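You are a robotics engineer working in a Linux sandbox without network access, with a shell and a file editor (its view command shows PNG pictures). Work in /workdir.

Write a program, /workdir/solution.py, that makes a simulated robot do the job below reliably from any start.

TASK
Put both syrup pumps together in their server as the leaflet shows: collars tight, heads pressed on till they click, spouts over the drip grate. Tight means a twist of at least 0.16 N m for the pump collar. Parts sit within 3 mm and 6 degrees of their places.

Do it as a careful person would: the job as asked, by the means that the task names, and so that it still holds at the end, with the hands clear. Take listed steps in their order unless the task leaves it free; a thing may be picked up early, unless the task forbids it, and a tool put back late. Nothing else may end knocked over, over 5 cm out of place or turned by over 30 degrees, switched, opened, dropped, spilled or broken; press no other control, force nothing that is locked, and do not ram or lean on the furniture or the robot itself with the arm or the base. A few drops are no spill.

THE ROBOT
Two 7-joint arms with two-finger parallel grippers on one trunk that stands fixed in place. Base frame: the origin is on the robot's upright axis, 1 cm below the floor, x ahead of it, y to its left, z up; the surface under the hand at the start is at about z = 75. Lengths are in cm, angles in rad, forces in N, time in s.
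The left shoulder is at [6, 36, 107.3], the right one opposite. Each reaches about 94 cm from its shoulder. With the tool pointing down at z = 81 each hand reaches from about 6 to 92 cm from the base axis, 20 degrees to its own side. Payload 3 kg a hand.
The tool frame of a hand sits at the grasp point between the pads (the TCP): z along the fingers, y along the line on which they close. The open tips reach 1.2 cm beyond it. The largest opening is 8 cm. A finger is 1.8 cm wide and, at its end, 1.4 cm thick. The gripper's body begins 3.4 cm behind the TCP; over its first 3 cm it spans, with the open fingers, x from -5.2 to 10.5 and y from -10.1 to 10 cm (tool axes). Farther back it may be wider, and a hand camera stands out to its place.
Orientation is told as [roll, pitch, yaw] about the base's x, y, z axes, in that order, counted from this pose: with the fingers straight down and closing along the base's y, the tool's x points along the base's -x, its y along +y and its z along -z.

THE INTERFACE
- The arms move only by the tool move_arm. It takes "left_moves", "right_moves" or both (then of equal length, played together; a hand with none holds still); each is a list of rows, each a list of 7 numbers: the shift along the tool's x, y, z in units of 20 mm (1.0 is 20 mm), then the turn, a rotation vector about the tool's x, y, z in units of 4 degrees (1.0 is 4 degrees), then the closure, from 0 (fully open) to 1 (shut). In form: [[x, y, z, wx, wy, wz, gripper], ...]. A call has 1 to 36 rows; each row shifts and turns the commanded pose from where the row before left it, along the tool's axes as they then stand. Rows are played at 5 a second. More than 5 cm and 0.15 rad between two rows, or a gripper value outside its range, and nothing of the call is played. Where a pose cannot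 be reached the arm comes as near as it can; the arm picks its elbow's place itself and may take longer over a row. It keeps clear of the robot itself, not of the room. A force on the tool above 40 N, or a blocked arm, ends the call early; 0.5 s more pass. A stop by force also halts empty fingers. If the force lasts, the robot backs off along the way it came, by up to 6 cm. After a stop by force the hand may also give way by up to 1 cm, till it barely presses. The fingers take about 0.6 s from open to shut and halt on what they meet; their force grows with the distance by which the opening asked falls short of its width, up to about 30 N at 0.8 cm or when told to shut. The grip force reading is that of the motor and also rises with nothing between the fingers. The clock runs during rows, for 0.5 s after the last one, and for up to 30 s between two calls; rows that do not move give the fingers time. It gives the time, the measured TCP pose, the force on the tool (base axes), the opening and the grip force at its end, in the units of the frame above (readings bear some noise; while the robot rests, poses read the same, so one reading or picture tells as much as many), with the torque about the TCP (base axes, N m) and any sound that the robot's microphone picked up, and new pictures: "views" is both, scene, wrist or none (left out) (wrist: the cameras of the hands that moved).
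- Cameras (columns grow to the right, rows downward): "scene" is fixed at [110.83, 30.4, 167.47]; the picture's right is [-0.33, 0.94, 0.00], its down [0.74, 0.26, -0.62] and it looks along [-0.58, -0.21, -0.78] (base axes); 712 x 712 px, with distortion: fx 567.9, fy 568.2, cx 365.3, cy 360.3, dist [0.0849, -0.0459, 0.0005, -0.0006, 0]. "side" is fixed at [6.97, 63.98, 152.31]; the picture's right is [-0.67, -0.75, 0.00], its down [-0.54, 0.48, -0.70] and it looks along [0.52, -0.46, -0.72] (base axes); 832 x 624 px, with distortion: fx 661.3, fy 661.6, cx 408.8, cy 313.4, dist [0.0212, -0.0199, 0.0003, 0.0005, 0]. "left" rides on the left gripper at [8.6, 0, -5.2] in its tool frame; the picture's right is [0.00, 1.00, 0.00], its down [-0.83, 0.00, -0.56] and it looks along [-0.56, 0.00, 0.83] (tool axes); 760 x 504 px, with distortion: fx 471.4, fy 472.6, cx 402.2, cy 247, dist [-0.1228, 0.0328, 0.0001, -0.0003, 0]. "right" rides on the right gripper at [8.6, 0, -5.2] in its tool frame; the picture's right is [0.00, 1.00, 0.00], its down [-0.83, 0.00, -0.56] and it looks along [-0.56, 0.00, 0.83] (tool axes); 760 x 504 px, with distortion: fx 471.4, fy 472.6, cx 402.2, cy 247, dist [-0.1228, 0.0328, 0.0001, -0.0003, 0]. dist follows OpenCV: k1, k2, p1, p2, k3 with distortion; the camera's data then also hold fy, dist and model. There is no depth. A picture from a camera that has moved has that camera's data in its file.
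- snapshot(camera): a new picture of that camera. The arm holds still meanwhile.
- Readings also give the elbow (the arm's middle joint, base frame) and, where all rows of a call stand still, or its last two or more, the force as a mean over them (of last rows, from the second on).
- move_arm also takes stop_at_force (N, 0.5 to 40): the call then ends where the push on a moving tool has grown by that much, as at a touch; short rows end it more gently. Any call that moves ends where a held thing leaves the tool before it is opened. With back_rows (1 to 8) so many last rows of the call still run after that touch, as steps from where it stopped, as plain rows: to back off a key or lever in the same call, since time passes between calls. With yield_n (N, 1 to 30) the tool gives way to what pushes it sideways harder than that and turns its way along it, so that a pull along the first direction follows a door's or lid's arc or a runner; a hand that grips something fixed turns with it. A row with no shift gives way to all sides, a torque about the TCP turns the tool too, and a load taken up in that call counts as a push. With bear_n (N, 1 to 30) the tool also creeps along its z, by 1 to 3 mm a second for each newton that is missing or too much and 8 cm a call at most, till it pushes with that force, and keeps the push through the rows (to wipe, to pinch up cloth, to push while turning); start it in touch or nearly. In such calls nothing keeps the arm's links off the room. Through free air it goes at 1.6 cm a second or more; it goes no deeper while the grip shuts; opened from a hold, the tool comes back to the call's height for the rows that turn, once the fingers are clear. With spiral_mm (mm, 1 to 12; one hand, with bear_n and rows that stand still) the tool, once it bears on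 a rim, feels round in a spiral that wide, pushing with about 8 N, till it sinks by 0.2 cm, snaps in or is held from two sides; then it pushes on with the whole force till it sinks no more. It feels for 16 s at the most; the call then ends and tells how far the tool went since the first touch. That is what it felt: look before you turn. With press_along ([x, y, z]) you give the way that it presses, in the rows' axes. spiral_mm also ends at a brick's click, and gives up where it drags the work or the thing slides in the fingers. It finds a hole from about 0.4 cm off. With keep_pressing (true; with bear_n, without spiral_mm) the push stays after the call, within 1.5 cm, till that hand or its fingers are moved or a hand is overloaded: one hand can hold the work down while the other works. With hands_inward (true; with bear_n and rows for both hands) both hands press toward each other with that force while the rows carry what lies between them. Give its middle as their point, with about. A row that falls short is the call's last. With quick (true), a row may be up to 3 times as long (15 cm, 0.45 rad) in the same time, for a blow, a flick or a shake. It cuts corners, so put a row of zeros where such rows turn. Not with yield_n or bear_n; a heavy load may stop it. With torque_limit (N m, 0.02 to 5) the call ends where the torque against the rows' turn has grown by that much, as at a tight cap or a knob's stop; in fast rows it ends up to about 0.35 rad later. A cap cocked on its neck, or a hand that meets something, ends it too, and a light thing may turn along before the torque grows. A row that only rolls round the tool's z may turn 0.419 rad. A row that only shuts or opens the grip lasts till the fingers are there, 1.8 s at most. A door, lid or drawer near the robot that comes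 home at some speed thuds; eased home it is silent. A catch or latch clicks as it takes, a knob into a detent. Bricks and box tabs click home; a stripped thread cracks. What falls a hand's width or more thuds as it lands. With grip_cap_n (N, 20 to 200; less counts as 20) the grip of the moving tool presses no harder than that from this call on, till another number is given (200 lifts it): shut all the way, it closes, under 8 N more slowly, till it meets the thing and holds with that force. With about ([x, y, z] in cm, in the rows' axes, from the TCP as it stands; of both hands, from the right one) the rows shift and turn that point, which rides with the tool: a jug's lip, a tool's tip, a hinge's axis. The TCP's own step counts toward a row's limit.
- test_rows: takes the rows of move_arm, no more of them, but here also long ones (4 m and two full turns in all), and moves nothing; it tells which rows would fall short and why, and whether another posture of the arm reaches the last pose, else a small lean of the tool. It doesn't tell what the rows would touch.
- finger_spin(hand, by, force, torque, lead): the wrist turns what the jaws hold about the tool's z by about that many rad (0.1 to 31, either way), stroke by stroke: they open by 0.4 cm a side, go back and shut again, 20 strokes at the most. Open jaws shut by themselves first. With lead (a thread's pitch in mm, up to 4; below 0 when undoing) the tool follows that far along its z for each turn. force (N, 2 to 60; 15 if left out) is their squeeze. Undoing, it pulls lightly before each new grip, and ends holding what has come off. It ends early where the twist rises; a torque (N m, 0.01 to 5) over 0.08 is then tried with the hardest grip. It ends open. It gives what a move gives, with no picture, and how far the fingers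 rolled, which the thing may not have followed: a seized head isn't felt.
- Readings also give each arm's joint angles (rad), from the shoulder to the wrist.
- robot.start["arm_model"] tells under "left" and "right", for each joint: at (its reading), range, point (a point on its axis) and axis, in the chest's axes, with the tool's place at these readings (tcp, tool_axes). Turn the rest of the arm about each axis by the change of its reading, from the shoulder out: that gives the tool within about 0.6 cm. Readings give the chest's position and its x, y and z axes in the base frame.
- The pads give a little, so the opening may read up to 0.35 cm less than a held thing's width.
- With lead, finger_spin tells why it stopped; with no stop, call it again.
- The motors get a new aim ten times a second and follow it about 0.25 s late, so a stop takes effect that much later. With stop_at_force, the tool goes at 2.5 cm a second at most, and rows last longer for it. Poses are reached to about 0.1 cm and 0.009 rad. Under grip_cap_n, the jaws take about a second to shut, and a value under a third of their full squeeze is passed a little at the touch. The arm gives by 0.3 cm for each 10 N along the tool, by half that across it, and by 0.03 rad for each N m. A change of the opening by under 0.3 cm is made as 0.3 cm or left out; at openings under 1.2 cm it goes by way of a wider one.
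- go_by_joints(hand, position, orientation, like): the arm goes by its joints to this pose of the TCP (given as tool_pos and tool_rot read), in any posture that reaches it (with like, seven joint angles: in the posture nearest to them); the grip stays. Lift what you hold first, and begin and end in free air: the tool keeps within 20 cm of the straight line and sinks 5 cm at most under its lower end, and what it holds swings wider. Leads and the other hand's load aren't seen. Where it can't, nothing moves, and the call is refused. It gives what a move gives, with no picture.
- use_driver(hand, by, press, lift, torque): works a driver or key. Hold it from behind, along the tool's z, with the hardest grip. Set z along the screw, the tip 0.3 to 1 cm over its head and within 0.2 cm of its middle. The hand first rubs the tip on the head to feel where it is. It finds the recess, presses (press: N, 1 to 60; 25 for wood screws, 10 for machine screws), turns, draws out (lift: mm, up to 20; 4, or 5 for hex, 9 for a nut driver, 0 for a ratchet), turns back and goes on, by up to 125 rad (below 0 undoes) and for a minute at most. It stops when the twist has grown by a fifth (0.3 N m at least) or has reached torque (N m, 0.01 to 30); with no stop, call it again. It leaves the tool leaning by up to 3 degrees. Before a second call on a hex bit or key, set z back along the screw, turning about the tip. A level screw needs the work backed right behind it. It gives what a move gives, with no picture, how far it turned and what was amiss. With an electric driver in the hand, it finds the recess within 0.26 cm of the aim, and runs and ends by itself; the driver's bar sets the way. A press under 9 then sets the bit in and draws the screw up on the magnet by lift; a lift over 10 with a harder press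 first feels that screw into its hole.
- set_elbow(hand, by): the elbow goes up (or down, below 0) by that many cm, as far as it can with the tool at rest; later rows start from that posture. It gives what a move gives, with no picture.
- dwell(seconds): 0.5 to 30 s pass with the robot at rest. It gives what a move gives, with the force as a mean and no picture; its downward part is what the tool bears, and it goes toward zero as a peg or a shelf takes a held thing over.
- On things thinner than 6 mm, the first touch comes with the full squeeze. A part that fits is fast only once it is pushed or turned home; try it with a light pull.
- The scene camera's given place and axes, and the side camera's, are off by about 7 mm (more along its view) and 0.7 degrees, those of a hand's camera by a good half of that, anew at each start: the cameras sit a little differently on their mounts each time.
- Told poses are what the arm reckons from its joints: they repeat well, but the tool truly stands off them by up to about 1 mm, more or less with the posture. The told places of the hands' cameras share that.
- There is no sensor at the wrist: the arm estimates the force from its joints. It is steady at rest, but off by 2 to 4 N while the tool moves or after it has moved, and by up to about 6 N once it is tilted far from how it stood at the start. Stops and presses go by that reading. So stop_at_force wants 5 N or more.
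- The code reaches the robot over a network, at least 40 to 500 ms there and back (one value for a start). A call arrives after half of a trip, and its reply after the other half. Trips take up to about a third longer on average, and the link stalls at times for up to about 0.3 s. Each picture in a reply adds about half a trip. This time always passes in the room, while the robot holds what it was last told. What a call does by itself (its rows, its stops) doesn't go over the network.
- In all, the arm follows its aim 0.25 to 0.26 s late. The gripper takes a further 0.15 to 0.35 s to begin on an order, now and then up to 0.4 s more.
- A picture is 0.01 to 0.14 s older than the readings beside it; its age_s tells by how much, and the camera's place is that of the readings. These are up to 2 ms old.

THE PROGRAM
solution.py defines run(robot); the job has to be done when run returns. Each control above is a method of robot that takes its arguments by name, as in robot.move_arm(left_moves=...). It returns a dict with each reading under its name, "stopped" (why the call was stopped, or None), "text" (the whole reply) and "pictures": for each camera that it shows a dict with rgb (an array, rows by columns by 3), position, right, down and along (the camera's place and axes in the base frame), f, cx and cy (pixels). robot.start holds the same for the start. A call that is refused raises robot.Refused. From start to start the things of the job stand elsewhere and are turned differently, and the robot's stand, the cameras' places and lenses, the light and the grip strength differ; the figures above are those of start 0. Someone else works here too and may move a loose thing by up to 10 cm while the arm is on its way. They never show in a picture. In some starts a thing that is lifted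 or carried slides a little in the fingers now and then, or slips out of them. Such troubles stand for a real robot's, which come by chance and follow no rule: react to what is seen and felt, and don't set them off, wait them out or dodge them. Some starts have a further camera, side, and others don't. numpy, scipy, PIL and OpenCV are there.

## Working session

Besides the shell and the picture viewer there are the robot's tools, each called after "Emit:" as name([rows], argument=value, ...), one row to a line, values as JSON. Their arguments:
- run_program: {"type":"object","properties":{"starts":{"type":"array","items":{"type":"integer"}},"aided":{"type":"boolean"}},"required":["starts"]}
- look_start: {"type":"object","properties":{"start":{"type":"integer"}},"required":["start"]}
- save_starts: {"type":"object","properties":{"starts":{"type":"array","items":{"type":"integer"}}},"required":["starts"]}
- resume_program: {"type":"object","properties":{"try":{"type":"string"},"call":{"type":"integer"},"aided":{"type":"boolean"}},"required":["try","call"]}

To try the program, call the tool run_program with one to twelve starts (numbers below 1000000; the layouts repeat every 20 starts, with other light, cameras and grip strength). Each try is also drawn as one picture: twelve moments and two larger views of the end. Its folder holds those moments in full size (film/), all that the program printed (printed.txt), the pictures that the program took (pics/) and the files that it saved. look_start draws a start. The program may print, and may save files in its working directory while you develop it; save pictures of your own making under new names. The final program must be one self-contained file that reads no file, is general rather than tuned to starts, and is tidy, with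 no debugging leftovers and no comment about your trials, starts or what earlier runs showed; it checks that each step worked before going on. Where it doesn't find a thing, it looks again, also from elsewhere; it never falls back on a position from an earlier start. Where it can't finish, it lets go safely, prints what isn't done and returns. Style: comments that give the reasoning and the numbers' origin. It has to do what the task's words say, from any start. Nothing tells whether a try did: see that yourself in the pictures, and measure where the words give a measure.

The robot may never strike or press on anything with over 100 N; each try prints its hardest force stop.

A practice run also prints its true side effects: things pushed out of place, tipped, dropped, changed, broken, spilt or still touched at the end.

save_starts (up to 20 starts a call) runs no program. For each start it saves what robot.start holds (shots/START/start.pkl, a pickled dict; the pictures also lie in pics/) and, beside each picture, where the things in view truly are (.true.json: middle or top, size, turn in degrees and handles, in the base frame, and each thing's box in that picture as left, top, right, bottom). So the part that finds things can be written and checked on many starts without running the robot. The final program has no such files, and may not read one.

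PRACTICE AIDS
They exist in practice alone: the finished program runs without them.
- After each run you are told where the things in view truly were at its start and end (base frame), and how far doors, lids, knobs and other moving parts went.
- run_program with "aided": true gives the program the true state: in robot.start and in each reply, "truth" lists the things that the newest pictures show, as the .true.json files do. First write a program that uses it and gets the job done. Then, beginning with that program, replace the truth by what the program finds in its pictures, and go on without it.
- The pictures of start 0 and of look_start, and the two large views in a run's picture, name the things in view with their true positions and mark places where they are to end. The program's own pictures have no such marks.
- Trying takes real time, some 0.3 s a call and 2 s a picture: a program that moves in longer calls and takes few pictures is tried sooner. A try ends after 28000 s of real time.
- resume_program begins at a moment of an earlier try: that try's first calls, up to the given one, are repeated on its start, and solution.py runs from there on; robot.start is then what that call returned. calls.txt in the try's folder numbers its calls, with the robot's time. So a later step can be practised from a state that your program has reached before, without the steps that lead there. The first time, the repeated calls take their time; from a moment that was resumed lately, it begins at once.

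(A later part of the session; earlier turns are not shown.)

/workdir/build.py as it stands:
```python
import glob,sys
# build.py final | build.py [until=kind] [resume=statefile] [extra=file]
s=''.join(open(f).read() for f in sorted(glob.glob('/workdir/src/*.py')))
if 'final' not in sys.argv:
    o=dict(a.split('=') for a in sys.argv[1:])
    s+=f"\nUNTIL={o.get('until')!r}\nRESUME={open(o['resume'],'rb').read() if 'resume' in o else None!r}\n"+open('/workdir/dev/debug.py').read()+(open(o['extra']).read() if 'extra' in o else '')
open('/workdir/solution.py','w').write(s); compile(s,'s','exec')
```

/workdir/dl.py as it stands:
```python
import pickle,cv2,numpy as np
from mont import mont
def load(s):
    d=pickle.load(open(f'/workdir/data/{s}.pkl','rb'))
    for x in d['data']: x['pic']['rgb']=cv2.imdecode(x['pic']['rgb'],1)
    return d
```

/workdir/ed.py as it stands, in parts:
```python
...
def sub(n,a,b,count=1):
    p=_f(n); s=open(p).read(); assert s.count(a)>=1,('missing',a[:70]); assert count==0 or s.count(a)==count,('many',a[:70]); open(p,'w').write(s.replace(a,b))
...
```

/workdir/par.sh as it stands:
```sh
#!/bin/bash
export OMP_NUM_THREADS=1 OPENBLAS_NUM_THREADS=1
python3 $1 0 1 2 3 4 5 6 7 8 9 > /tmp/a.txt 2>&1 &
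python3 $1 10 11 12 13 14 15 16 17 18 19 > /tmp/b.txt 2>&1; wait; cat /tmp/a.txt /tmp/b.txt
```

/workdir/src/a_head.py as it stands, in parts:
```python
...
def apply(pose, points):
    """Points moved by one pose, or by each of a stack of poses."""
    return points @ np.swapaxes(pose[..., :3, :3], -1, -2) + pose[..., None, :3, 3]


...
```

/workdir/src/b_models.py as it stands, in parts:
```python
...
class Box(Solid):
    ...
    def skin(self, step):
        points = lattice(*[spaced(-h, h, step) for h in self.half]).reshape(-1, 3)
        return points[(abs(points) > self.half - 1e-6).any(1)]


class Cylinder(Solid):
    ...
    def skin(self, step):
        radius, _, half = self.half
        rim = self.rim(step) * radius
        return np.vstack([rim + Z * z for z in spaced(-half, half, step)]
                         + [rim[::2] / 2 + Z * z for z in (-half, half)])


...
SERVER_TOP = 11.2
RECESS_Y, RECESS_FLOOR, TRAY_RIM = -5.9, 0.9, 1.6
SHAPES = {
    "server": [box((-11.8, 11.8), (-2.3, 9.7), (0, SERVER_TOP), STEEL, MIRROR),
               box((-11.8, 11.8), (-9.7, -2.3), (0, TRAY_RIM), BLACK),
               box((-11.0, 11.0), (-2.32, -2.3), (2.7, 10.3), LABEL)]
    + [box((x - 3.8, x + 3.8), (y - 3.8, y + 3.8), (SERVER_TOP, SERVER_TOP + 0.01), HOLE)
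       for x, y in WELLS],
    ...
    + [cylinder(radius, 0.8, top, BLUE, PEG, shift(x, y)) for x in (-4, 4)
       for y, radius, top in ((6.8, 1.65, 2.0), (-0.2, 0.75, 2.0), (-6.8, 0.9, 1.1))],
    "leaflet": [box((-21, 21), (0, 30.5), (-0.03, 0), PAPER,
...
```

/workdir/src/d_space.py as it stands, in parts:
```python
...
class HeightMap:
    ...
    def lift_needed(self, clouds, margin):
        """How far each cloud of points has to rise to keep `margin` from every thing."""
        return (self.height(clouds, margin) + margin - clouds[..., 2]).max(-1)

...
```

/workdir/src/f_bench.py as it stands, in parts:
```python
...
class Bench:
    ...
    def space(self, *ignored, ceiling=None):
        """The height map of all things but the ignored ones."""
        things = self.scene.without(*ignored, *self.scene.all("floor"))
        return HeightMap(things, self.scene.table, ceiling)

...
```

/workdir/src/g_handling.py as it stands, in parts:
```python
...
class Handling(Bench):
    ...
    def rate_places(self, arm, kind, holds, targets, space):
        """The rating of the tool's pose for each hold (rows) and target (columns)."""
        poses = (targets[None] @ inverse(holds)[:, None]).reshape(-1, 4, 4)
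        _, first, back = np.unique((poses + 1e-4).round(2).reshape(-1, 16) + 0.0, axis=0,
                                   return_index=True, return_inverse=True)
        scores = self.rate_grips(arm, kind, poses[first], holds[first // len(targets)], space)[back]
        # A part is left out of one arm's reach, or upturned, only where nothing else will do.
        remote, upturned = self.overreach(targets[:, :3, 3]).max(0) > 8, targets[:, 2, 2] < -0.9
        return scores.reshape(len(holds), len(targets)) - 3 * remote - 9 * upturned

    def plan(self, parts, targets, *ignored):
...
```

```bash
cd /workdir && cat src/c_vision.py
```

```text
# ------------------------------------------------------------------ pictures

# A pixel is described by four logarithmic figures, each less that of the table in the same
# camera, so that exposure and colour cast drop out: light, warmth (red over blue), redness
# (red over green, beyond what goes with the warmth) and fine detail. Anything grey is 0.24
# cooler than the brown table. The ranges hold nine tenths of each material's pixels.
ANY = (-9, 9)
GREY, PLAIN = (-0.31, -0.16), (-0.04, 0.04)
LOOKS = {
    TABLE: ((-0.8, 0.2), (-0.05, 0.14), PLAIN, ANY),
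    WHITE: ((0.0, 9), (-0.3, -0.09), PLAIN, ANY),
    BLACK: ((-9, -0.05), GREY, PLAIN, ANY),
    STEEL: ((0.1, 9), GREY, PLAIN, ANY),
    MIRROR: ((-0.8, 0.7), (-0.5, 0.12), PLAIN, ANY),
    HOLE: ((-9, 0.0), (-0.35, -0.1), PLAIN, ANY),
    HOLLOW: (ANY, (-0.35, -0.1), PLAIN, ANY),
    SHADE: ((-9, 0.15), (-0.3, -0.1), PLAIN, ANY),
    RED: (ANY, (0.25, 9), (0.2, 9), ANY),
    LABEL: (ANY, (0.0, 9), (0.1, 9), ANY),
    BLUE: (ANY, (-0.8, -0.53), (-0.08, 0.04), ANY),
    PEG: ((-9, 0.1), (-0.9, -0.53), (-0.08, 0.04), (0.03, 9)),
    COIL: (ANY, (-0.42, -0.12), PLAIN, (0.06, 9)),
    SHINE: ((0.1, 9), (-0.48, -0.12), PLAIN, (0.04, 9)),
    PAPER: ((0.15, 9), (-0.25, -0.12), PLAIN, ANY),
    FOOD: (ANY, ANY, (-9, -0.12), ANY),
    ANYTHING: (ANY, ANY, ANY, ANY),
    ROBOT: (ANY, ANY, ANY, ANY),
}
LOOK_LOW, LOOK_HIGH = np.array([LOOKS[key] for key in sorted(LOOKS)], np.float32).transpose(2, 0, 1)
LOOK_SPREAD = np.array([0.17, 0.045, 0.05, 0.02], np.float32)


def looks_like(colours, material):
    """From 1 inside the material's ranges to 0 far outside them."""
    excess = np.maximum(LOOK_LOW[material] - colours, colours - LOOK_HIGH[material])
    excess = np.maximum(excess, 0) / LOOK_SPREAD
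    return np.exp(-0.5 * np.einsum("...i,...i", excess, excess))


def sample(image, pixels):
    return cv2.remap(image, pixels.astype(np.float32), None, cv2.INTER_LINEAR,
                     borderMode=cv2.BORDER_REPLICATE)


class Camera:
    """A hand's camera: its lens, how it truly sits on its mount, and how it sees the table."""

    def __init__(self, picture, tool):
        self.focal = np.array([picture["f"], picture.get("fy", picture["f"])])
        self.centre = np.array([picture["cx"], picture["cy"]])
        self.distortion = np.array(picture.get("dist", np.zeros(5)), float)
        self.size = np.array(picture["rgb"].shape[1::-1])
        self.mount = inverse(tool) @ told_pose(picture)
        self.error = np.eye(4)
        self.table_colour = np.zeros(4, np.float32)

    def bend(self, x, y):
        k1, k2, p1, p2, k3 = self.distortion
        square = x * x + y * y
        gain = 1 + square * (k1 + square * (k2 + square * k3))
        return np.stack([x * gain + 2 * p1 * x * y + p2 * (square + 2 * x * x),
                         y * gain + 2 * p2 * x * y + p1 * (square + 2 * y * y)], -1)

    def pixels(self, points):
        depth = np.maximum(points[..., 2], 0.5)
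        return self.bend(points[..., 0] / depth, points[..., 1] / depth) * self.focal + self.centre

    def rays(self, pixels):
        bent = flat = (pixels - self.centre) / self.focal
        for _ in range(6):
            flat = flat + bent - self.bend(*flat.T)
        return unit(np.c_[flat, np.ones(len(flat))])

    @cached_property
    def grid(self):
        """Every second pixel, as a picture, and their rays."""
        pixels = lattice(*[np.arange(0, n, Search.STRIDE) for n in self.size]).swapaxes(0, 1)
        return pixels, self.rays(pixels.reshape(-1, 2))


def told_pose(picture):
    axes = np.transpose([picture["right"], picture["down"], picture["along"]])
    return shift(*picture["position"]) @ turn(rotation_vector(axes))


class View:
    """One picture with the pose of the camera, and of the fingers and their load in it."""

    SCALE = np.float32(4096)  # the figures are kept in 16 bits

    def __init__(self, picture, camera, gap, load=None):
        self.rgb, self.camera, self.told = picture["rgb"], camera, told_pose(picture)
        self.tool = self.told @ inverse(camera.mount)
        self.in_hand = [Thing("fingers", self.tool, fingers(gap, 0.2))]
        if load:
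            self.in_hand.append(Thing(load.kind, self.tool @ load.pose))
        self.figures = {}

    @property
    def pose(self):
        return self.told @ self.camera.error

    @property
    def eye(self):
        return self.pose[:3, 3]

    def pixels(self, points):
        return self.camera.pixels(apply(inverse(self.pose), points))

    def rays(self, pixels):
        return self.camera.rays(pixels) @ self.pose[:3, :3].T

    def shows(self, pixels, border=2):
        return ((pixels > border) & (pixels < self.camera.size - 1 - border)).all(-1)

    def may_show(self, thing):
        x, y, z = apply(inverse(self.pose), thing.middle)[0]
        # The picture spans about 45 degrees to either side and 32 degrees up and down.
        return max(abs(x) - z, abs(y) - 0.62 * z) < 1.2 * thing.radius

    def render(self, things):
        """Distance, material and index of the thing that each pixel of the grid should show."""
        pixels, rays = self.camera.grid
        return (found.reshape(pixels.shape[:2])
                for found in cast(things, self.eye, rays @ self.pose[:3, :3].T))

    def colours(self, pixels, blur=1):
        """The four figures of LOOKS at these pixels."""
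        if blur not in self.figures:
            def smooth(image, sigma):
                return cv2.GaussianBlur(image, None, sigma * blur)

            rgb = self.rgb.astype(np.float32) + 8  # keeps the grain of black pixels small
            red, green, blue = cv2.split(np.log(smooth(rgb, 1.2)))
            light = np.log(smooth(rgb.mean(-1), 0.7))
            detail = smooth(abs(light - smooth(light, 2.0)), 2.0)
            figures = cv2.merge([light, red - blue, red - green - 0.55 * (red - blue), detail])
            self.figures[blur] = (figures * self.SCALE).astype(np.int16)
        return sample(self.figures[blur], pixels) / self.SCALE - self.camera.table_colour


class Outline:
    """The edges that a thing should show in one view, and the steps in the picture near them."""

    def __init__(self, thing, view, world, reach):
        self.thing, self.view = thing, view
        pixel_size = norm(thing.middle - view.eye) / view.camera.focal[0]
        step = max(4 * pixel_size, thing.radius / 30)
        # A spring's coils and a ball's highlights only merge into an outline at 1 mm a pixel.
        self.blur = max(1, round(0.1 / pixel_size)) if thing.kind in FAINT else 1
        points, ahead = [], []
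        for solid in thing.solids:
            frame = thing.pose @ solid.frame
            local, directions = solid.edges(apply(inverse(frame), view.eye)[0], step)
            points.append(apply(frame, local))
            ahead.append(apply(frame, local + 0.01 * directions))
        points, ahead = np.vstack(points), np.vstack(ahead)
        shown = view.shows(view.pixels(points), 6)
        points, pixels = points[shown], view.pixels(points[shown])
        normals = unit(view.pixels(ahead[shown]) - pixels)[:, ::-1] * (1, -1)
        rays = np.vstack([unit(points - view.eye), view.rays(pixels - 0.4 * normals),
                          view.rays(pixels + 0.4 * normals)])
        depth, material, _ = (found.reshape(3, -1)
                              for found in cast([*world, *view.in_hand], view.eye, rays))
        real = ((depth[0] > norm(points - view.eye) - 0.1) & (material[1] != material[2])
                & (material != ROBOT).all(0))
        self.points, self.pixels, self.normals = points[real], pixels[real], normals[real]
        self.sides = material[1:, real]
        if real.any():
            # Pixels across the edge for each cm that its point moves along x, y and z.
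            moved = view.pixels(self.points[:, None] + 0.01 * np.eye(3)) - self.pixels[:, None]
            self.rates = np.einsum("nij,nj->ni", moved, self.normals) / 0.01 / self.blur
            self.scale = norm(self.rates)
            self.find_steps(int(reach * self.scale.max()) + 6)

    def find_steps(self, length):
        """Weighs each step across the edge by its height and by the colours on its two sides."""
        offsets = np.arange(-length, length + 1)
        across = self.blur * offsets[:, None] * self.normals[:, None]
        colours = self.view.colours(self.pixels[:, None] + across, self.blur)
        light = np.exp(colours[..., 0])
        # In units of what the table's own mottling gives from one pixel to the next.
        slope = np.hypot(np.gradient(light, axis=1) / light.mean(1, keepdims=True) / 0.008,
                         norm(np.gradient(colours[..., 1:3], axis=1)) / 0.006)
        before, peak, after = slope[:, 2:-4], slope[:, 3:-3], slope[:, 4:-2]
        fits = (looks_like(colours[:, :-6], self.sides[0][:, None])
                * looks_like(colours[:, 6:], self.sides[1][:, None]))
        self.weights = (((peak > before) & (peak >= after)) * peak ** 2 / (peak ** 2 + 16)
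                        * (0.1 + 0.9 * fits))
        self.offsets = offsets[3:-3] + np.clip(
            (after - before) / (2 * abs(2 * peak - before - after) + 1e-6), -0.5, 0.5)

    def match(self, moved, window):
        """Where each edge point is drawn to, how firmly, and the width of its window in pixels."""
        width = np.maximum(window * self.scale, 1.0)
        pull = self.weights * np.exp(-0.5 * ((self.offsets - moved[:, None]) / width[:, None]) ** 2)
        share = pull ** 2 + 1e-12
        return (share * self.offsets).sum(1) / share.sum(1), pull.max(1), width

    def rates_about(self, centre, axes):
        """The edges' movement for shifts along, and turns about, these axes through the centre."""
        return np.c_[self.rates @ axes, np.cross(self.points - centre, self.rates) @ axes]


# How far a pose may be off before the fit, as shifts along and turns about x, y and z.
ON_THE_TABLE = (0.5, 0.5, 0, 0, 0, 0.1)
SIDEWAYS = (0.1, 0.1, 0, 0, 0, 0)
UP_AND_DOWN = (0, 0, 0.5, 0, 0, 0)
ON_THE_MOUNT = (0.4, 0.4, 0.4, 0.007, 0.007, 0.007)


class Scene:
    """What is known of the table and of the things on it."""

    def __init__(self):
        self.table = 74.2  # a first guess from the robot's description; calibrate() measures it
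        self.doubt = 0.4  # how far the cameras may be off, until then
        self.corner = None  # the frame at the table's near left corner
        self.things = []

    def all(self, *kinds):
        return [thing for thing in self.things if thing.kind in kinds]

    @property
    def server(self):
        return self.all("server")[0]

    def with_contents(self, thing):
        return [thing] + [part for part in self.things if part.fitted and thing.kind == "server"]

    def without(self, *things):
        return [thing for thing in self.things if thing not in things]

    def ground(self, points):
        """The height of table or drying board under the points."""
        height = np.full(points.shape[:-1], self.table)
        for board in self.all("board"):
            plate = board.solids[0].half
            local = (points[..., :2] - board.position[:2]) @ board.pose[:2, :2]
            height = height + 2 * plate[2] * (abs(local) < plate[:2]).all(-1)
        return height

    def inside_border(self, points):
        """How far the points lie inside the table's edge."""
        ahead, left = np.moveaxis((points[..., :2] - self.corner[:2, 3]) @ self.corner[:2, :2], -1, 0)
        return np.minimum(np.minimum(ahead, TABLE_DEPTH - ahead), -left)

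    def find_table(self, views):
        """Takes the table's colour from the middle of the work area, and its edge from that."""
        # Farther out than this the leaflet hides much of the table.
        cells = lattice(np.arange(5.0, 72), np.arange(-60.0, 85), [self.table])[:, :, 0]
        middle = (abs(cells[..., :2] - (55, 0)) < (18, 50)).all(-1)
        pixels = {view: view.pixels(cells) for view in views}
        for camera in {view.camera for view in views}:
            camera.table_colour += np.median(np.vstack(
                [view.colours(pixels[view])[view.shows(pixels[view]) & middle]
                 for view in views if view.camera is camera]), 0)
        seen = sum(view.shows(pixels[view]) for view in views)
        brown = sum(view.shows(pixels[view]) * looks_like(view.colours(pixels[view]), TABLE)
                    for view in views)
        # Far to the right the floor is lit so warmly that it can pass for the table.
        evidence = ((brown - 0.55 * seen) / (seen + 0.5) * (cells[..., 1] > -30)).ravel()
        cells, best = cells.reshape(-1, 3), -np.inf
        steps = np.arange(-120.0, 120)
        for yaw in np.arange(-0.4, 0.4, 0.01):
            ahead, left = (cells[:, :2] @ turn(Z * yaw)[:2, :2]).T
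            inside = np.histogram2d(-ahead, left, steps, weights=evidence)[0].cumsum(0).cumsum(1)
            if inside.max() > best:
                best, (i, j) = inside.max(), np.unravel_index(inside.argmax(), inside.shape)
                self.corner = turn(Z * yaw) @ shift(-steps[i + 1], steps[j + 1])
        self.things = [Thing(kind, raised(self.corner, self.table)) for kind in SURROUNDINGS]

    def calibrate(self, views):
        """Fits the cameras' mounts and the table's height to the large things in the views."""
        self.find_table(views)
        self.find_missing(views, ("board", "server", "leaflet", "grate", "barrel"))
        self.doubt = 0.04
        for reach in (1.5, 0.5):
            self.fit(self.all(*SHARP_EDGED), views, reach, calibrate=True)
        self.things = self.all(*SURROUNDINGS)
        self.find_missing(views)
        self.fit(self.all(*SHARP_EDGED), views, 0.4, calibrate=True)

    def missing(self):
        return [kind for kind, count in COUNTS.items() if len(self.all(kind)) < count]

    def find_missing(self, views, kinds=None):
        search = Search(self, views)
        for kind in kinds or self.missing():
            search.find(kind, COUNTS[kind] - len(self.all(kind)))

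    def find_again(self, thing, views, *area):
        """Searches the views for a thing that has left its place; True if it is found."""
        group, back = self.with_contents(thing), inverse(thing.pose)
        solids = [solid.moved(back @ part.pose) for part in group for solid in part.solids]
        self.things = self.without(*group)
        found = Search(self, views, *area).find(thing.kind, 1, solids)
        self.things = self.without(*found) + group
        for whole, part in itertools.product(found, group):
            part.pose = whole.pose @ back @ part.pose
        return bool(found)

    def refine(self, thing, views, freedom=ON_THE_TABLE):
        """Fits a thing on the table, which takes its contents along; returns the support."""
        back = inverse(thing.pose)
        support = self.fit([thing], views, 0.8, freedom)
        for part in self.with_contents(thing)[1:]:
            part.pose = thing.pose @ back @ part.pose
        return support

    def support(self, things, views):
        return self.fit(things, views, 0.3, np.zeros(6))

    def vanished(self, view):
        """The things in whose place the view shows the bare table or board."""
        things = [thing for thing in [*self.things, *view.in_hand] if view.may_show(thing)]
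        depth, material, owner = view.render(things)
        colours = view.colours(view.camera.grid[0])
        bare = (np.maximum(looks_like(colours, TABLE), looks_like(colours, BLUE))
                > looks_like(colours, material) + 0.5)
        area = (Search.STRIDE * depth / view.camera.focal[0]) ** 2
        gone = []
        for index, thing in enumerate(things):
            own = (owner == index) & (material != MIRROR)
            # Most of a small thing; of a large one, a strip of 20 square cm.
            if (thing in self.things and not thing.fitted
                    and thing.kind not in ("leaflet", *SURROUNDINGS, *SOFT)
                    and area[own & bare].sum() > min(0.6 * area[own].sum() + 0.25, 20)):
                gone.append(thing)
        return gone

    def fit(self, things, views, reach, freedom=ON_THE_TABLE, axes=np.eye(3), calibrate=False):
        """Moves the things, from up to `reach` off, until their edges lie on the pictures' edges.

        With calibrate, the cameras' mounts and the table's height are fitted along with them.
        Returns the share of the expected edges that the pictures bear out.
        """
        world = self.without(*things) + things
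        cameras = list({view.camera: None for view in views}) if calibrate else []
        block = {owner: slice(6 * k, 6 * k + 6) for k, owner in enumerate(things + cameras)}
        count = 6 * len(block) + 1
        for span in (reach, reach / 3):
            outlines = [Outline(thing, view, world, span) for thing in things for view in views
                        if view.may_show(thing)]
            rates = {line: np.zeros((len(line.points), count))
                     for line in outlines if len(line.points)}
            if not rates:
                return 0.0
            for line, rate in rates.items():
                view = line.view
                rate[:, block[line.thing]] = line.rates_about(line.thing.middle, axes) * freedom
                if calibrate:
                    rate[:, block[view.camera]] = (-line.rates_about(view.eye, view.pose[:3, :3])
                                                   * ON_THE_MOUNT)
                    rate[:, -1] = line.rates[:, 2]
            change = np.zeros(count)
            for window in np.geomspace(span * 0.7, max(span / 8, self.doubt), 7):
                normal, drive = np.eye(count), np.zeros(count)
                for line, rate in rates.items():
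                    target, firmness, width = line.match(rate @ change, window)
                    weighted = rate.T * firmness / width ** 2
                    normal += weighted @ rate
                    drive += weighted @ target
                change = np.linalg.solve(normal, drive)
            for thing in things:
                move, spin = (change[block[thing]] * freedom).reshape(2, 3) @ axes.T
                about = shift(*thing.middle)
                thing.pose = shift(*move) @ about @ turn(spin) @ inverse(about) @ thing.pose
            for camera in cameras:
                move, spin = (change[block[camera]] * ON_THE_MOUNT).reshape(2, 3)
                camera.error = camera.error @ shift(*move) @ turn(spin)
            self.table += change[-1]
            for thing in world:
                thing.pose = raised(thing.pose, change[-1])
        support = np.concatenate([line.match(rate @ change, self.doubt + 0.04)[1]
                                  for line, rate in rates.items()])
        return support.sum() / (len(support) + 3)


class Search:
    """Looks for things in what the known things leave unexplained in a set of views."""

    STRIDE = 2

    def __init__(self, scene, views, centre=(64, -5), half=(46, 75)):
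        self.scene, self.views, self.centre, self.half = scene, views, centre, half
        self.colours, self.depth, self.material = {}, {}, {}
        for view in views:
            pixels = view.camera.grid[0]
            self.colours[view] = view.colours(pixels)
            self.depth[view] = np.full(pixels.shape[:2], 999, np.float32)
            self.material[view] = np.full(pixels.shape[:2], TABLE, np.int8)
            self.explain([*scene.things, *view.in_hand], view)

    def explain(self, things, view):
        depth, material, _ = view.render([thing for thing in things if view.may_show(thing)])
        nearer = depth < self.depth[view]
        self.depth[view][nearer], self.material[view][nearer] = depth[nearer], material[nearer]

    def gain(self, view, material):
        """For each pixel: how much better the material fits than what is known there, how much
        that counts, and the known depth. Only the table and the board are plain enough to
        count in full."""
        colours, known = self.colours[view], self.material[view]
        known = np.select([known == TABLE, np.isin(known, (BLUE, PEG))], [TABLE, BLUE], ANYTHING)
        weight = np.where(known == ANYTHING, 0.3, 1).astype(np.float32)
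        return cv2.merge([(looks_like(colours, material) - looks_like(colours, known)) * weight,
                          weight, self.depth[view]])

    @staticmethod
    def template(thing):
        """Surface points, with their materials, as often as they show from above."""
        random = np.random.default_rng(0)
        aims = apply(thing.pose, random.uniform(*thing.bounds, (1500, 3)))
        rays = unit(np.c_[random.uniform(-0.6, 0.6, (1500, 2)), -np.ones(1500)])
        depth, material, _ = cast([thing], aims - 60 * rays, rays)
        hits = np.flatnonzero(np.isfinite(depth))[:160]
        return aims[hits] + (depth[hits, None] - 60) * rays[hits], material[hits]

    def evidence(self, points, gains):
        """How much better a material, with these gains, explains the views at these points."""
        total, seen = 0.0, 0.7
        for view in self.views:
            pixels = view.pixels(points)
            gain, weight, depth = cv2.split(sample(gains[view], pixels / self.STRIDE))
            visible = view.shows(pixels) & (depth > norm(points - view.eye))
            total, seen = total + gain * visible, seen + weight * visible
        return total / seen

    def candidates(self, model, period, count):
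        """The best places and turns for a thing that rests as the model does."""
        step = max(0.4, model.radius / 13)
        points, materials = self.template(model)
        margin = int(norm(points[:, :2]).max() / step) + 1
        counts = (np.array(self.half) / step).astype(int)
        cells = self.centre + step * lattice(*[np.arange(-n, n + 1) for n in counts + margin])
        ground, layers = self.scene.ground(cells), {}
        keys = list(zip(np.rint(points[:, 2] / (2.5 * step) - 0.01) * 2.5 * step, materials))
        for material in set(materials):
            gains = {view: self.gain(view, material) for view in self.views}
            layers |= {key: self.evidence(np.dstack([cells, ground + key[0]]), gains)
                       for key in set(keys) if key[1] == material}
        poses = [turn(Z * yaw) for yaw in np.arange(0, period + 1e-6, 1.5 / margin)]
        scores = np.zeros((len(poses), *2 * counts + 1), np.float32)
        for score, pose in zip(scores, poses):
            corners = np.rint(apply(pose, points)[:, :2] / step).astype(int) + margin
            for (i, j), key in zip(corners, keys):
                score += layers[key][i:i + score.shape[0], j:j + score.shape[1]] / len(keys)
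        # A thing stands out from its surroundings; a spot on something larger does not.
        around = (1, 4 * margin + 1, 4 * margin + 1)
        scores -= 1.5 * ndimage.uniform_filter(scores.clip(0), around, mode="constant")
        best_nearby = ndimage.maximum_filter(scores, 7, mode=("wrap", "nearest", "nearest"))
        peaks = np.argwhere((scores == best_nearby) & (scores > 0.03))
        for k, i, j in sorted(peaks, key=lambda peak: -scores[tuple(peak)])[:count]:
            cell = i + margin, j + margin
            pose = shift(*cells[cell], ground[cell]) @ poses[k] @ model.pose
            yield scores[k, i, j], Thing(model.kind, pose, model.solids)

    def find(self, kind, count=1, solids=None):
        """Adds up to `count` things of this kind to the scene, and returns them."""
        rated, found = [], []
        for rest, period in RESTS[kind]:
            for score, thing in self.candidates(Thing(kind, rest, solids), period, count + 4):
                reach = 0.5 + thing.radius / 12 + 2 * self.scene.doubt
                rated.append((score, self.scene.fit([thing], self.views, reach), thing))
        for score, support, thing in sorted(rated, key=lambda entry: -entry[0] * entry[1]):
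            apart = all(norm(thing.middle - other.middle) > 1.5
                        and norm(thing.position - other.position) > 1.5 for other in found)
            if len(found) < count and apart and is_convincing(kind, score, support):
                found.append(thing)
        self.scene.things += found
        for view in self.views:
            self.explain(found, view)
        return found


def is_convincing(kind, score, support):
    """True things score from 0.2 and show 0.3 to 0.8 of their edges; chance patterns reach either
    figure, but seldom both."""
    return score > 0.2 if kind in SOFT else support > 0.27 and score * support > 0.08
```

```bash
cd /workdir && cat t10.py dev/debug.py | cut -c1-220; cat t30.py t31.py | cut -c1-200
```

```text
# dry planning on the 20 layouts with an ideal robot
from lib import *
import lib,sys,time
class Fake:
    class Refused(Exception): pass
    def __init__(s,d): s.start=d['start']; s.d=d; s.n=0
    def snapshot(s,camera): return {'pictures':{camera:[x['pic'] for x in s.d['data'] if x['hand']==camera][0]}}
    move_arm=go_by_joints=dwell=None
def command(self,control,aim,**k):
    self.robot.n+=1; R=self.readings; h=self.hand; self.aim=aim
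    R[h+'_tool_pos']=aim[:3,3]; R[h+'_tool_rot']=Rotation.from_matrix((aim@FINGERS_DOWN)[:3,:3]).as_euler('xyz')
    R[h+'_finger_gap']=self.opening or getattr(self,'w',0); q,sl=self.chain.solve(aim[None]); R[h+'_joint angles']=q[0]; R[h+'_ft_torque']=[0,0,.5*(self.opening==0)]
    if sl[0]<0: print('   UNREACHABLE',aim[:3,3])
Arm.command=command; Arm.spans=lambda s,k:True
class V0:
    def __init__(s,a): s.tool=a.pose; s.eye=(a.pose@CAMERA)[:3,3]
Arm.view=lambda s:V0(s); Scene.vanished=lambda s,v:[]; Scene.fit=lambda *a,**k:1; Handling.measure_load=lambda *a:1
p0=Handling.pick; LOG=[]
def pick(s,part,arm,pose): arm.w=PARTS[part.kind].width; LOG.append(f'{part.kind[:3]}{arm.hand[0].upper()}{lean_of(pose):.1f}'); p0(s,part,arm,pose)
Handling.pick=pick; Handling.check_way_up=lambda *a:0
_p=print
lib.print=lambda *a,**k:None if str(a[0]).startswith('   ') else _p(*a,**k)
r0=Job.press; Job.press=lambda s,*a:r0(s,*a)*0
s0=Job.plan_stroke
def ps(s,*a): r=s0(s,*a); LOG.append(f'[{r[0].hand[0]}{len(r[1])}]'); return r
Job.plan_stroke=ps
Job.look_into_bore=lambda s,p:s.approach(p,[[looking(s.frame(p.fitted)[:3,3]+Z*33.35,0,y,l)] for l in (.3,.6,.85) for y in YAWS],0)
l0=Job.locate_grate
def lg(s,g): l0(s,g); s.k=getattr(s,'k',0)+1; return s.k>1
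Job.locate_grate=lg
def dry(s,change=None):
    d,cams,V,sc=restore(s); t0=time.time(); LOG.clear()
    if change: change(sc)
    def fe(self): self.survey(); self.scene=sc
    Bench.find_everything=fe; r=Fake(d); run(r); print(s,' '.join(LOG),r.n,'calls',round(time.time()-t0),'s',flush=True)
if __name__=='__main__':
    for s in map(int,sys.argv[1:]): dry(s)


# ---- debugging wrappers (never part of the final file)
import pickle,time,traceback
np.set_printoptions(precision=2,suppress=True,linewidth=200)
DBG=dict(truth=[],n=0,calls=0,job=None)
def _kind(t): return {'syrup server':'server','drip grate':'grate','valve ball':'ball','drying board':'board','wrapped waffle':'waffle','applesauce cup':'cup'}.get(t['name'],t['name'].replace('pump ',''))
def _true(th):
    c=[t for t in DBG['truth'] if _kind(t)==th.kind]
    if not c: return None,None
    m=th.middle if th.kind!='ball' else th.position+Z*.8
    t=min(c,key=lambda t:norm(m-t['centre'])); return m-t['centre'],t
def _e(th,axes=np.eye(3)):
    e,t=_true(th)
    if t is None: return '-'
    per=RESTS[th.kind][0][1]; a=np.degrees(wrap(heading(th.pose)-np.radians(t['yaw']),per)) if per else 0
    return f"{e@axes} a{a:.1f} t{t['tilt']}/{np.degrees(np.arccos(min(1,th.pose[2,2]))):.0f}"
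def log(*a): open('log.txt','a').write(f"[{DBG['calls']} p{DBG['n']-1}] "+' '.join(map(str,a))+'\n')
_print=print
def print(*a):
    log('!',*a)
    if not str(a[0]).startswith('   '): _print(f"[{DBG['calls']} p{DBG['n']-1}]",*a)
def wrap_(cls,name):
    def deco(f):
        old=getattr(cls,name); setattr(cls,name,lambda self,*a,**k:f(old,self,*a,**k))
    return deco
@wrap_(Arm,'picture')
def _(old,self):
    r=self.robot.snapshot(camera=self.hand); DBG['truth']=r.get('truth') or []; p=r['pictures'][self.hand]; j=DBG['job']; DBG['calls']+=1
    if j:
        q=dict(p); q['rgb']=cv2.imencode('.png',p['rgb'])[1]; sc=j.scene
        pickle.dump(dict(pic=q,truth=DBG['truth'],hand=self.hand,tool=self.pose,gap=self.gap,load=self.load and (self.load.kind,self.load.pose),cam=(self.camera.mount,self.camera.error,self.camera.table_colour),table=sc.
    DBG['n']+=1
    return p
@wrap_(Arm,'command')
def _(old,self,control,aim,**k):
    DBG['calls']+=1; h0=self.heard; t='EXC'
    try:
        t=old(self,control,aim,**k); return t
    finally:
        o={a:b for a,b in k.items() if a in('stop_at_force','bear_n','torque_limit','grip_cap_n')}
        if t or o or self.heard!=h0: log('  .',self.hand[0],'J' if 'like' in k else '',*[f'{a[:4]}{b}' for a,b in o.items()],'z',round(self.pose[2,3]-DBG['job'].scene.table,2),'off',(self.pose-aim)[:3,3],'F',self.reading
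@wrap_(Handling,'pick')
def _(old,self,part,arm,pose):
    log('pick',part.kind,arm.hand,part.position,'lean',lean_of(pose).round(1),'lies'*int(part.lies)); old(self,part,arm,pose); log('picked',part.kind,_e(part,arm.pose[:3,:3]),arm.reading('grip_force'))
@wrap_(Handling,'measure_load')
def _(old,self,arm,view):
    A=view.tool[:3,:3]; e0=_e(view.in_hand[-1],A); u=old(self,arm,view); log('load',arm.load.kind,u and round(u,2),e0,'->',_e(view.in_hand[-1],A)); return u
@wrap_(Job,'measure_server')
def _(old,self,views,place):
    old(self,views,place); A=views[-1].tool[:3,:3]; log('server',_e(self.scene.server,A),*[_e(b,A) for b in self.fitted(place,'barrel')],round(self.scene.support([self.scene.server],views),2))
@wrap_(Job,'inspect')
def _(old,self,part,*a):
    r=old(self,part,*a); e,t=_true(part); log('inspect',part.kind,r[:3,3],rotation_vector(r),_e(part,self.scene.server.pose[:3,:3]),t and np.array(t['foot_top_z'])-self.scene.table); return r
@wrap_(Job,'press')
def _(old,self,part,*a):
    r=old(self,part,*a); log('press',part.kind,round(r,2)); return r
@wrap_(Job,'finish_grate')
def _(old,self,part):
    try: old(self,part)
    finally: e,t=_true(part); log('grate',_e(part,self.scene.server.pose[:3,:3]),t and np.array(t['foot_top_z'])-self.scene.table)
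@wrap_(Handling,'put_down')
def _(old,self,arm,*a): log('put_down',arm.load.kind); old(self,arm,*a)
@wrap_(Job,'complete')
def _(old,self,kind,place):
    sc=self.scene; log('=====',kind,place,self.arms[0].readings['clock'])
    pickle.dump(dict(table=sc.table,corner=sc.corner,things=[(t.kind,t.pose,None,t.fitted) for t in sc.things],cams=[(a.camera.error,a.camera.table_colour,a.opening,a in self.parked) for a in self.arms],step=(kind,place)
    if DBG.get('skip') and DBG['skip']!=(kind,place): return
    DBG['skip']=None
    if kind==UNTIL: raise Failed('until')
    old(self,kind,place)
@wrap_(Bench,'find_everything')
def _(old,self):
    DBG['job']=self
    if RESUME:
        r=pickle.loads(RESUME); sc=self.scene; sc.table,sc.corner,sc.doubt=r['table'],r['corner'],.04; sc.things=[Thing(*t) for t in r['things']]; DBG['skip']=r['step']
        for a,(e,c,o,p) in zip(self.arms,r['cams']):
            a.camera.error,a.camera.table_colour,a.opening=e,c,o
            if p: self.parked.add(a)
    else: old(self)
    log('table',self.scene.table)
from lib import *
import sys
# things that moved while not handled
for r in sys.argv[1:]:
  for d in sorted(glob.glob(f'runs/{r}_start*')):
    last={}; o=[]
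    for f in sorted(glob.glob(d+'/p???.pkl')):
        x=pickle.load(open(f,'rb'))
        for t in x['truth']:
            k=kind_of(t)
            if k in('board','server','leaflet','cup','waffle') and 'box' not in t['name']:
                c=np.array(t['centre'])
                if t['name'] in last and norm(c-last[t['name']][1])>.35: o.append((k,last[t['name']][0],f[-7:-4],(c-last[t['name']][1])[:2]))
                last[t['name']]=f[-7:-4],c
    print(d[5:],o)
from lib import *
sc,V=shot('031_22',24,25,26,29); b=sc.all('board')[0]; V+=first('031_22')[1]
print([t for t in V[3].x['truth'] if 'board' in t['name']])
sc.fit([b],V,.4); ims=[]
for k in (1,2,3,4,5,6):
    s=b.solids[k]; t=Thing('x',b.pose,[s]); vs=sorted([v for v in V if v.shows(v.pixels(t.middle),40)],key=lambda v:norm(v.eye-t.middle)*(1.2-norm((v.eye-t.middle)[:2])/norm(v.eye-t.middle)))
    for v in vs[:2]: ims.append(draw(v,[b],[b],t,300))
mont(ims,'v/a.png',4,1)
```

```bash
cd /workdir && cat ed.py && python3 - <<'E'
from ed import *
sub('g','''        return scores.reshape(len(holds), len(targets)) - 3 * remote - 9 * upturned
''','''        scores = scores.reshape(len(holds), len(targets)) - 3 * remote - 9 * upturned
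        if kind == "grate":  # its end sticks out past the server, where a loose part may stand
            plate = apply(targets, skin(SHAPES[kind], 0.9) * (1, 1, 0))
            plate[..., 2] = self.scene.table + PEG_TOP + 0.1
            scores[:, space.lift_needed(plate, 0) > 0] = -np.inf
        return scores
''')
sub('b','''RECESS_Y, RECESS_FLOOR, TRAY_RIM = -5.9, 0.9, 1.6
''','''RECESS_Y, RECESS_FLOOR, TRAY_RIM = -5.9, 0.9, 1.6
PEG_TOP = 2.0
''')
sub('b','((6.8, 1.65, 2.0), (-0.2, 0.75, 2.0), (-6.8, 0.9, 1.1))','((6.8, 1.65, PEG_TOP), (-0.2, 0.75, PEG_TOP), (-6.8, 0.9, 1.1))')
E
python3 build.py && time ./par.sh t10.py | cut -c1-260
```

```text
import glob
def _f(n): return glob.glob(f'/workdir/src/{n}_*.py')[0]
def sub(n,a,b,count=1):
    p=_f(n); s=open(p).read(); assert s.count(a)>=1,('missing',a[:70]); assert count==0 or s.count(a)==count,('many',a[:70]); open(p,'w').write(s.replace(a,b))
def between(n,a,z,b):
    """replace from the start of a up to (not including) z"""
    p=_f(n); s=open(p).read(); i=s.index(a); j=s.index(z,i+1) if z else len(s); open(p,'w').write(s[:i]+b+s[j:])
Both pumps are put together.
0 graR0.2 barL0.0 barL0.0 balR0.0 balR0.0 sprL0.0 sprL0.0 pluR0.0 pluR0.0 colR0.0 [l11] colL0.2 [l16] heaR0.0 heaL0.2 350 calls 27 s
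Both pumps are put together.
1 graL0.2 barL0.0 barL0.2 balL0.0 balL0.2 sprL0.0 sprL0.0 pluR0.0 pluR0.0 colR0.0 [l18] colR0.2 [r15] heaL0.0 heaL0.6 348 calls 28 s
grate: no hand can get at the grate
grate: no hand can get at the grate
grate: no hand can get at the grate
grate: no hand can get at the grate
grate: no hand can get at the grate
grate: no hand can get at the grate
grate: no hand can get at the grate
grate: no hand can get at the grate
grate: no hand can get at the grate
grate: no hand can get at the grate
Stopped: the grate could not be fitted. Not done: grate, barrel, barrel, ball, ball, spring, spring, plunger, plunger, collar, collar, head, head.
2  23 calls 11 s
Both pumps are put together.
3 graR0.4 barL0.0 barL0.2 balR0.0 balR0.2 sprR0.0 sprR0.0 pluR0.0 pluR0.2 colR0.0 [l10] colL0.0 [r13] heaR0.0 heaR0.2 344 calls 25 s
Both pumps are put together.
4 graL0.4 barL0.0 barL0.0 balL0.0 balL0.0 sprL0.0 sprL0.6 pluL0.0 pluR0.0 colL0.0 [l16] colL0.2 [l17] heaL0.2 heaL0.2 351 calls 26 s
plunger: the plunger was put down to be taken anew
Both pumps are put together.
5 graR0.4 barL0.0 barL0.0 balL0.0 balL0.0 sprR0.0 sprR0.2 pluR0.2 pluR0.0 pluR0.9 colL0.0 [r15] colL0.2 [r17] heaR0.0 heaL0.2 373 calls 30 s
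Both pumps are put together.
6 pluL0.0 graL0.4 barL0.0 barL0.0 balL0.0 balR0.2 sprR0.0 sprL0.0 pluL0.0 pluL0.2 colL0.0 [l15] colL0.6 [l17] heaL0.2 heaR0.2 362 calls 38 s
Both pumps are put together.
7 graR0.4 barL0.0 barL0.0 balR0.2 balR0.2 sprL0.0 sprR0.4 pluR0.0 pluL0.2 colL0.0 [l14] colL0.0 [l16] heaR0.0 heaR0.4 358 calls 27 s
Both pumps are put together.
8 graR0.2 barL0.0 barL0.0 balR0.2 balR0.0 sprR0.0 sprR0.0 pluL0.0 pluR0.2 colR0.0 [r17] colR0.4 [r15] heaR0.0 heaL0.2 356 calls 28 s
Both pumps are put together.
9 graL0.4 barL0.0 barL0.0 balL0.0 balR0.0 sprL0.0 sprL0.0 pluL0.0 pluR0.2 colL0.0 [l16] colL0.0 [l16] heaL0.2 heaR0.2 356 calls 29 s
Both pumps are put together.
10 graR0.2 barL0.0 barL0.0 barL0.0 balL0.0 balR0.0 sprL0.0 sprR0.2 pluR0.0 pluL0.2 colR0.0 [l17] colL0.2 [l18] heaR0.0 heaL0.4 386 calls 48 s
Both pumps are put together.
11 graL0.4 barL0.0 barL0.2 balL0.0 balL0.2 sprL0.0 pluL0.0 sprL0.4 pluL0.0 pluL0.2 colL0.0 [l8] colL0.8 [l7] heaL0.2 heaL0.4 348 calls 39 s
Both pumps are put together.
12 graL0.4 barL0.0 barL0.0 balL0.0 balL0.0 sprL0.0 sprR0.0 pluR0.0 pluR0.0 colL0.0 [l16] colL0.2 [l17] heaR0.0 heaL0.2 363 calls 27 s
Both pumps are put together.
13 graL0.2 sprL0.2 barL0.0 barL0.0 balL0.2 balL0.4 sprL0.2 sprL0.0 pluL0.0 pluR0.0 colR0.0 [l14] colL0.0 [l17] heaL0.6 heaL0.8 373 calls 45 s
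Both pumps are put together.
14 graR0.2 barL0.0 barL0.0 balL0.0 balR0.0 sprR0.0 sprL0.0 pluR0.0 pluR0.0 colL0.0 [l13] colL0.2 [l16] heaR0.0 heaL0.2 357 calls 28 s
Both pumps are put together.
15 barL0.0 graR0.2 barL0.0 barR0.0 balR0.4 balL0.6 sprR0.4 pluL0.0 sprR0.8 pluR0.0 pluR0.0 colL0.0 [l14] colL0.2 [l17] heaR0.2 heaL0.2 399 calls 46 s
Both pumps are put together.
16 graR0.2 barL0.0 barL0.0 balL0.0 balR0.0 sprR0.2 sprR0.2 pluL0.0 pluR0.2 colR0.0 [r14] colL0.2 [l15] heaR0.0 heaL0.0 356 calls 29 s
plunger: the plunger was put down to be taken anew
Both pumps are put together.
17 graL0.2 barL0.0 barL0.0 balL0.0 balR0.8 sprR0.4 sprL0.4 pluR0.0 pluL0.4 pluR0.9 colR0.0 [l15] colR0.0 [l15] heaR0.0 heaL0.2 382 calls 31 s
Both pumps are put together.
18 graR0.2 barR0.0 barR0.0 barL0.0 balL0.2 balR0.2 sprL0.0 sprL0.0 pluR0.0 pluR0.0 colR0.0 [r13] colR0.0 [l16] heaL0.0 heaL0.2 371 calls 56 s
Both pumps are put together.
19 graR0.2 barL0.0 barL0.0 balL0.0 balL0.2 sprL0.0 sprR0.0 pluL0.0 pluL0.2 colL0.0 [l17] colL0.2 [r18] heaL0.4 heaL0.4 351 calls 25 s
real	6m18.100s
user	10m39.777s
sys	0m5.228s
```

```bash
cd /workdir && cat t11.py | cut -c1-240; cat lib.py | cut -c1-240
```

```text
from t10 import *
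def why(job,poses,opening,space,hang,arms=(0,1)):
    for arm in [job.arms[k] for k in arms]:
        above=poses.copy(); above[:,2,3]=job.ceiling+hang+5; q,sl=arm.chain.solve(poses); ab=arm.chain.solve(above)[1]
        h=space.clearance(apply(poses,hand_skin(.9)),.6); f=space.clearance(arm.chain.forearm(q),.6); t=space.clearance(apply(poses,skin(fingers(opening),.45)),.1)
        c=lambda a,lo:''.join('x' if v<lo else str(min(9,int(v*10))) for v in a)
        print(arm.hand,'\n slack',c(sl,.0),'\n above',c(ab,.0),'\n hand ',c(h,0),'\n fore ',c(f,0),'\n tips ',c(t,0))
def setup(s):
    d,cams,V,sc=restore(s); job=Job(Fake(d)); job.scene=sc; return job,sc
if __name__=='__main__':
    job,sc=setup(2); p=sc.all('grate')[0]; print(p.position,sc.server.position,heading(sc.server.pose)); P=job.pick_poses(p); why(job,P,6.9,job.space(p),1.6)
    for a in job.arms: print(np.isfinite(job.rate_places(a,'grate',job.holds_for(p,P),job.targets('grate',TRAY),job.space(p))).sum(1))
    job,sc=setup(13); sc.things=[t for t in sc.things if t.kind not in PARTS or t.kind=='head']+[Thing('plunger',raised(job.frame(WELLS[0]),9.75))]
    for p in sc.all('head'): print(p.position); why(job,job.pick_poses(p),4.7,job.space(p),1.8)
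    job,sc=setup(11); sc.things=[t for t in sc.things if t.kind not in PARTS]+[Thing(k,raised(job.frame(w),PARTS[k].seat),fitted=w) for w in WELLS for k in('barrel','plunger')]
    for w in WELLS: print(job.frame(w)[:2,3]); why(job,np.array([job.collar_pose(w,y) for y in np.arange(0,6.2,.13)]),5.9,job.space(*job.fitted(w)),1.2,[0])
import glob
exec(''.join(open(f).read() for f in sorted(glob.glob('/workdir/src/*.py'))))
from dl import *
np.set_printoptions(precision=2,suppress=True,linewidth=200)
NAMES='TABLE WHITE BLACK STEEL MIRROR HOLE SHADE RED LABEL BLUE COIL PAPER FOOD ROBOT'.split()
def kind_of(t):
    if 'leaflet' in t['name']: return 'leaflet'
    return {'syrup server':'server','drip grate':'grate','valve ball':'ball','drying board':'board','syrup pump leaflet':'leaflet','wrapped waffle':'waffle','applesauce cup':'cup'}.get(t['name'],t['name'].replace('pump ',''))
def from_truth(t):
    k=kind_of(t)
    if k not in SHAPES: return None
    P=shift(t['centre'][0],t['centre'][1],t['foot_top_z'][0])@turn(Z*np.radians(t['yaw']))
    if k=='head': P=P@shift(y=4.2,z=.1)
    if k=='ball': P=shift(*t['centre'])@shift(z=-.8)
    x=Thing(k,P); x.t=t; x.lying=k!='ball' and t['tilt']>30
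    return x
def views_of(d):
    cams={}; V=[]
    for x in d['data']:
        if x['hand'] not in cams: cams[x['hand']]=Camera(x['pic'],x['tool'])
        v=View(x['pic'],cams[x['hand']],x['gap']); v.x=x; v.hand=x['hand']; v.tag=x['tag']; V.append(v)
    return cams,V
def truth_of(V):
    seen={}
    for v in V:
        for t in v.x['truth']: seen[t['name'],tuple(np.round(t['centre']))]=t
    return [x for x in map(from_truth,seen.values()) if x]
def err(th,T):
    c=[t for t in T if t.kind==th.kind]
    if not c: return np.full(3,99.),99,None
    f=lambda t:(apply(th.pose,Z*th.bounds[1,2]/2)[0]-t.t['centre']) if t.lying else th.position-t.position
    t=min(c,key=lambda t:norm(f(t))); per=RESTS[th.kind][0][1]
    a=np.degrees(wrap(np.arctan2(th.pose[1,0],th.pose[0,0])-np.radians(t.t['yaw']),per)) if per and not t.lying else 0
    if t.lying!=(th.pose[2,2]<.7): a=90
    return f(t),a,t
def draw(v,things,world=None,crop=None,size=None):
    k=3; im=cv2.resize(v.rgb[...,::-1].copy(),None,fx=k,fy=k,interpolation=cv2.INTER_CUBIC)
    for t in things:
        if not v.may_show(t): continue
        o=Outline(t,v,world or things,.3)
        if not len(o.points): continue
        w=o.match(np.zeros(len(o.points)),.04)[1]
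        for p,x in zip(o.pixels,w): cv2.circle(im,tuple(np.rint((p+.5)*k-.5).astype(int).tolist()),2 if crop is not None else 4,(0,255,0) if x>.3 else (0,0,255),-1)
    if crop is not None:
        c=(v.pixels(crop.middle)[0]+.5)*k; r=int(max(crop.radius*1.25,2)*470/norm(crop.middle-v.eye)*k)
        im=cv2.resize(cv2.getRectSubPix(im,(2*r,2*r),tuple(c.tolist())),(size,size),interpolation=cv2.INTER_AREA)
    return im
def restore(s):
    d=load(s); cams,V=views_of(d); r=pickle.load(open(f'/workdir/data/sv{s}.pkl','rb')); sc=Scene(); sc.doubt=.04; sc.table=r['table']; sc.corner=r['border']; sc.things=[Thing(*t) for t in r['things']]
    for h,c in cams.items(): c.error,c.table_colour=r['cams'][h]
    return d,cams,V,sc
def topdown(sc,V,T=(),k=3):
    G=lattice(np.arange(120,5,-1/k),np.arange(80,-90,-1/k),[sc.table])[:,:,0]; A=[]
    for v in V:
        p=v.pixels(G); a=sample(v.rgb,p).astype(np.float32); a[~v.shows(p)]=np.nan; A.append(a)
    import warnings; warnings.simplefilter('ignore')
    im=np.nan_to_num(np.nanmedian(A,0))[...,::-1].astype(np.uint8).copy()
    im[abs(sc.inside_border(G))<.2]=(0,255,255); f=lambda p:(int((80-p[1])*k),int((120-p[0])*k))
    for t in sc.things:
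        P=apply(t.pose,lattice(*t.bounds.T).reshape(-1,3)); cv2.polylines(im,[cv2.convexHull(np.array([f(p) for p in P]))],True,(0,255,0))
    for t in T: cv2.circle(im,f(t.position),2,(255,0,255),-1)
    return im
def rdir(r): return glob.glob(f'/workdir/runs/{r}*')[0] if '_' not in r else '/workdir/runs/'+r.replace('_','_start')
def shot(r,n,*more):
    """scene as known when picture n (the last one given) was taken, and the views"""
    V=[]
    for k in (n,*more):
        x=pickle.load(open(f'{rdir(r)}/p{k:03d}.pkl','rb')); x['pic']['rgb']=cv2.imdecode(x['pic']['rgb'],1)
        c=Camera(x['pic'],x['tool']); c.mount,c.error,c.table_colour=x['cam']; v=View(x['pic'],c,x['gap'],x['load'] and Thing(*x['load'])); v.x=x; V.append(v)
    sc=Scene(); sc.table,sc.corner,sc.doubt=x['table'],x['corner'],.04; sc.things=[Thing(*t) for t in x['things']]
    return sc,V
def show(r,ns,cols=3,scale=.25,edges=True,out='v/a.png'):
    ims=[]
    for n in ns:
        sc,(v,)=shot(*(n if isinstance(n,tuple) else (r,n))); th=[t for t in sc.things if t.kind not in('floor','leaflet')]+v.in_hand[1:]
        im=draw(v,th if edges else [],sc.things); cv2.putText(im,str(n),(20,90),0,3,(0,255,255),6); ims.append(im)
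    mont(ims,out,cols,scale)
def survey_of(r,ns=range(2,16)):
    sc,V=shot(r,*ns); cams={}
    for v in V: v.camera=cams.setdefault(v.x['hand'],v.camera); v.hand=v.x['hand']
    return cams,V
def cerr(cams): return ' '.join(f"{h[0]}{c.error[:3,3]}{np.degrees(rotation_vector(c.error))}" for h,c in cams.items())
def first(r):
    """scene after the survey of a run, with the survey's views"""
    sc,V=shot(r,*range(2,16),16); V=V[:-1]; st=pickle.load(open(sorted(glob.glob(rdir(r)+'/state*.pkl'),key=lambda f:(len(f),f))[0],'rb')); sc.things=[Thing(*t) for t in st['things']]
    for v in V: v.camera.error,v.camera.table_colour=st['cams'][v.x['hand']=='right'][:2]
    return sc,V
```

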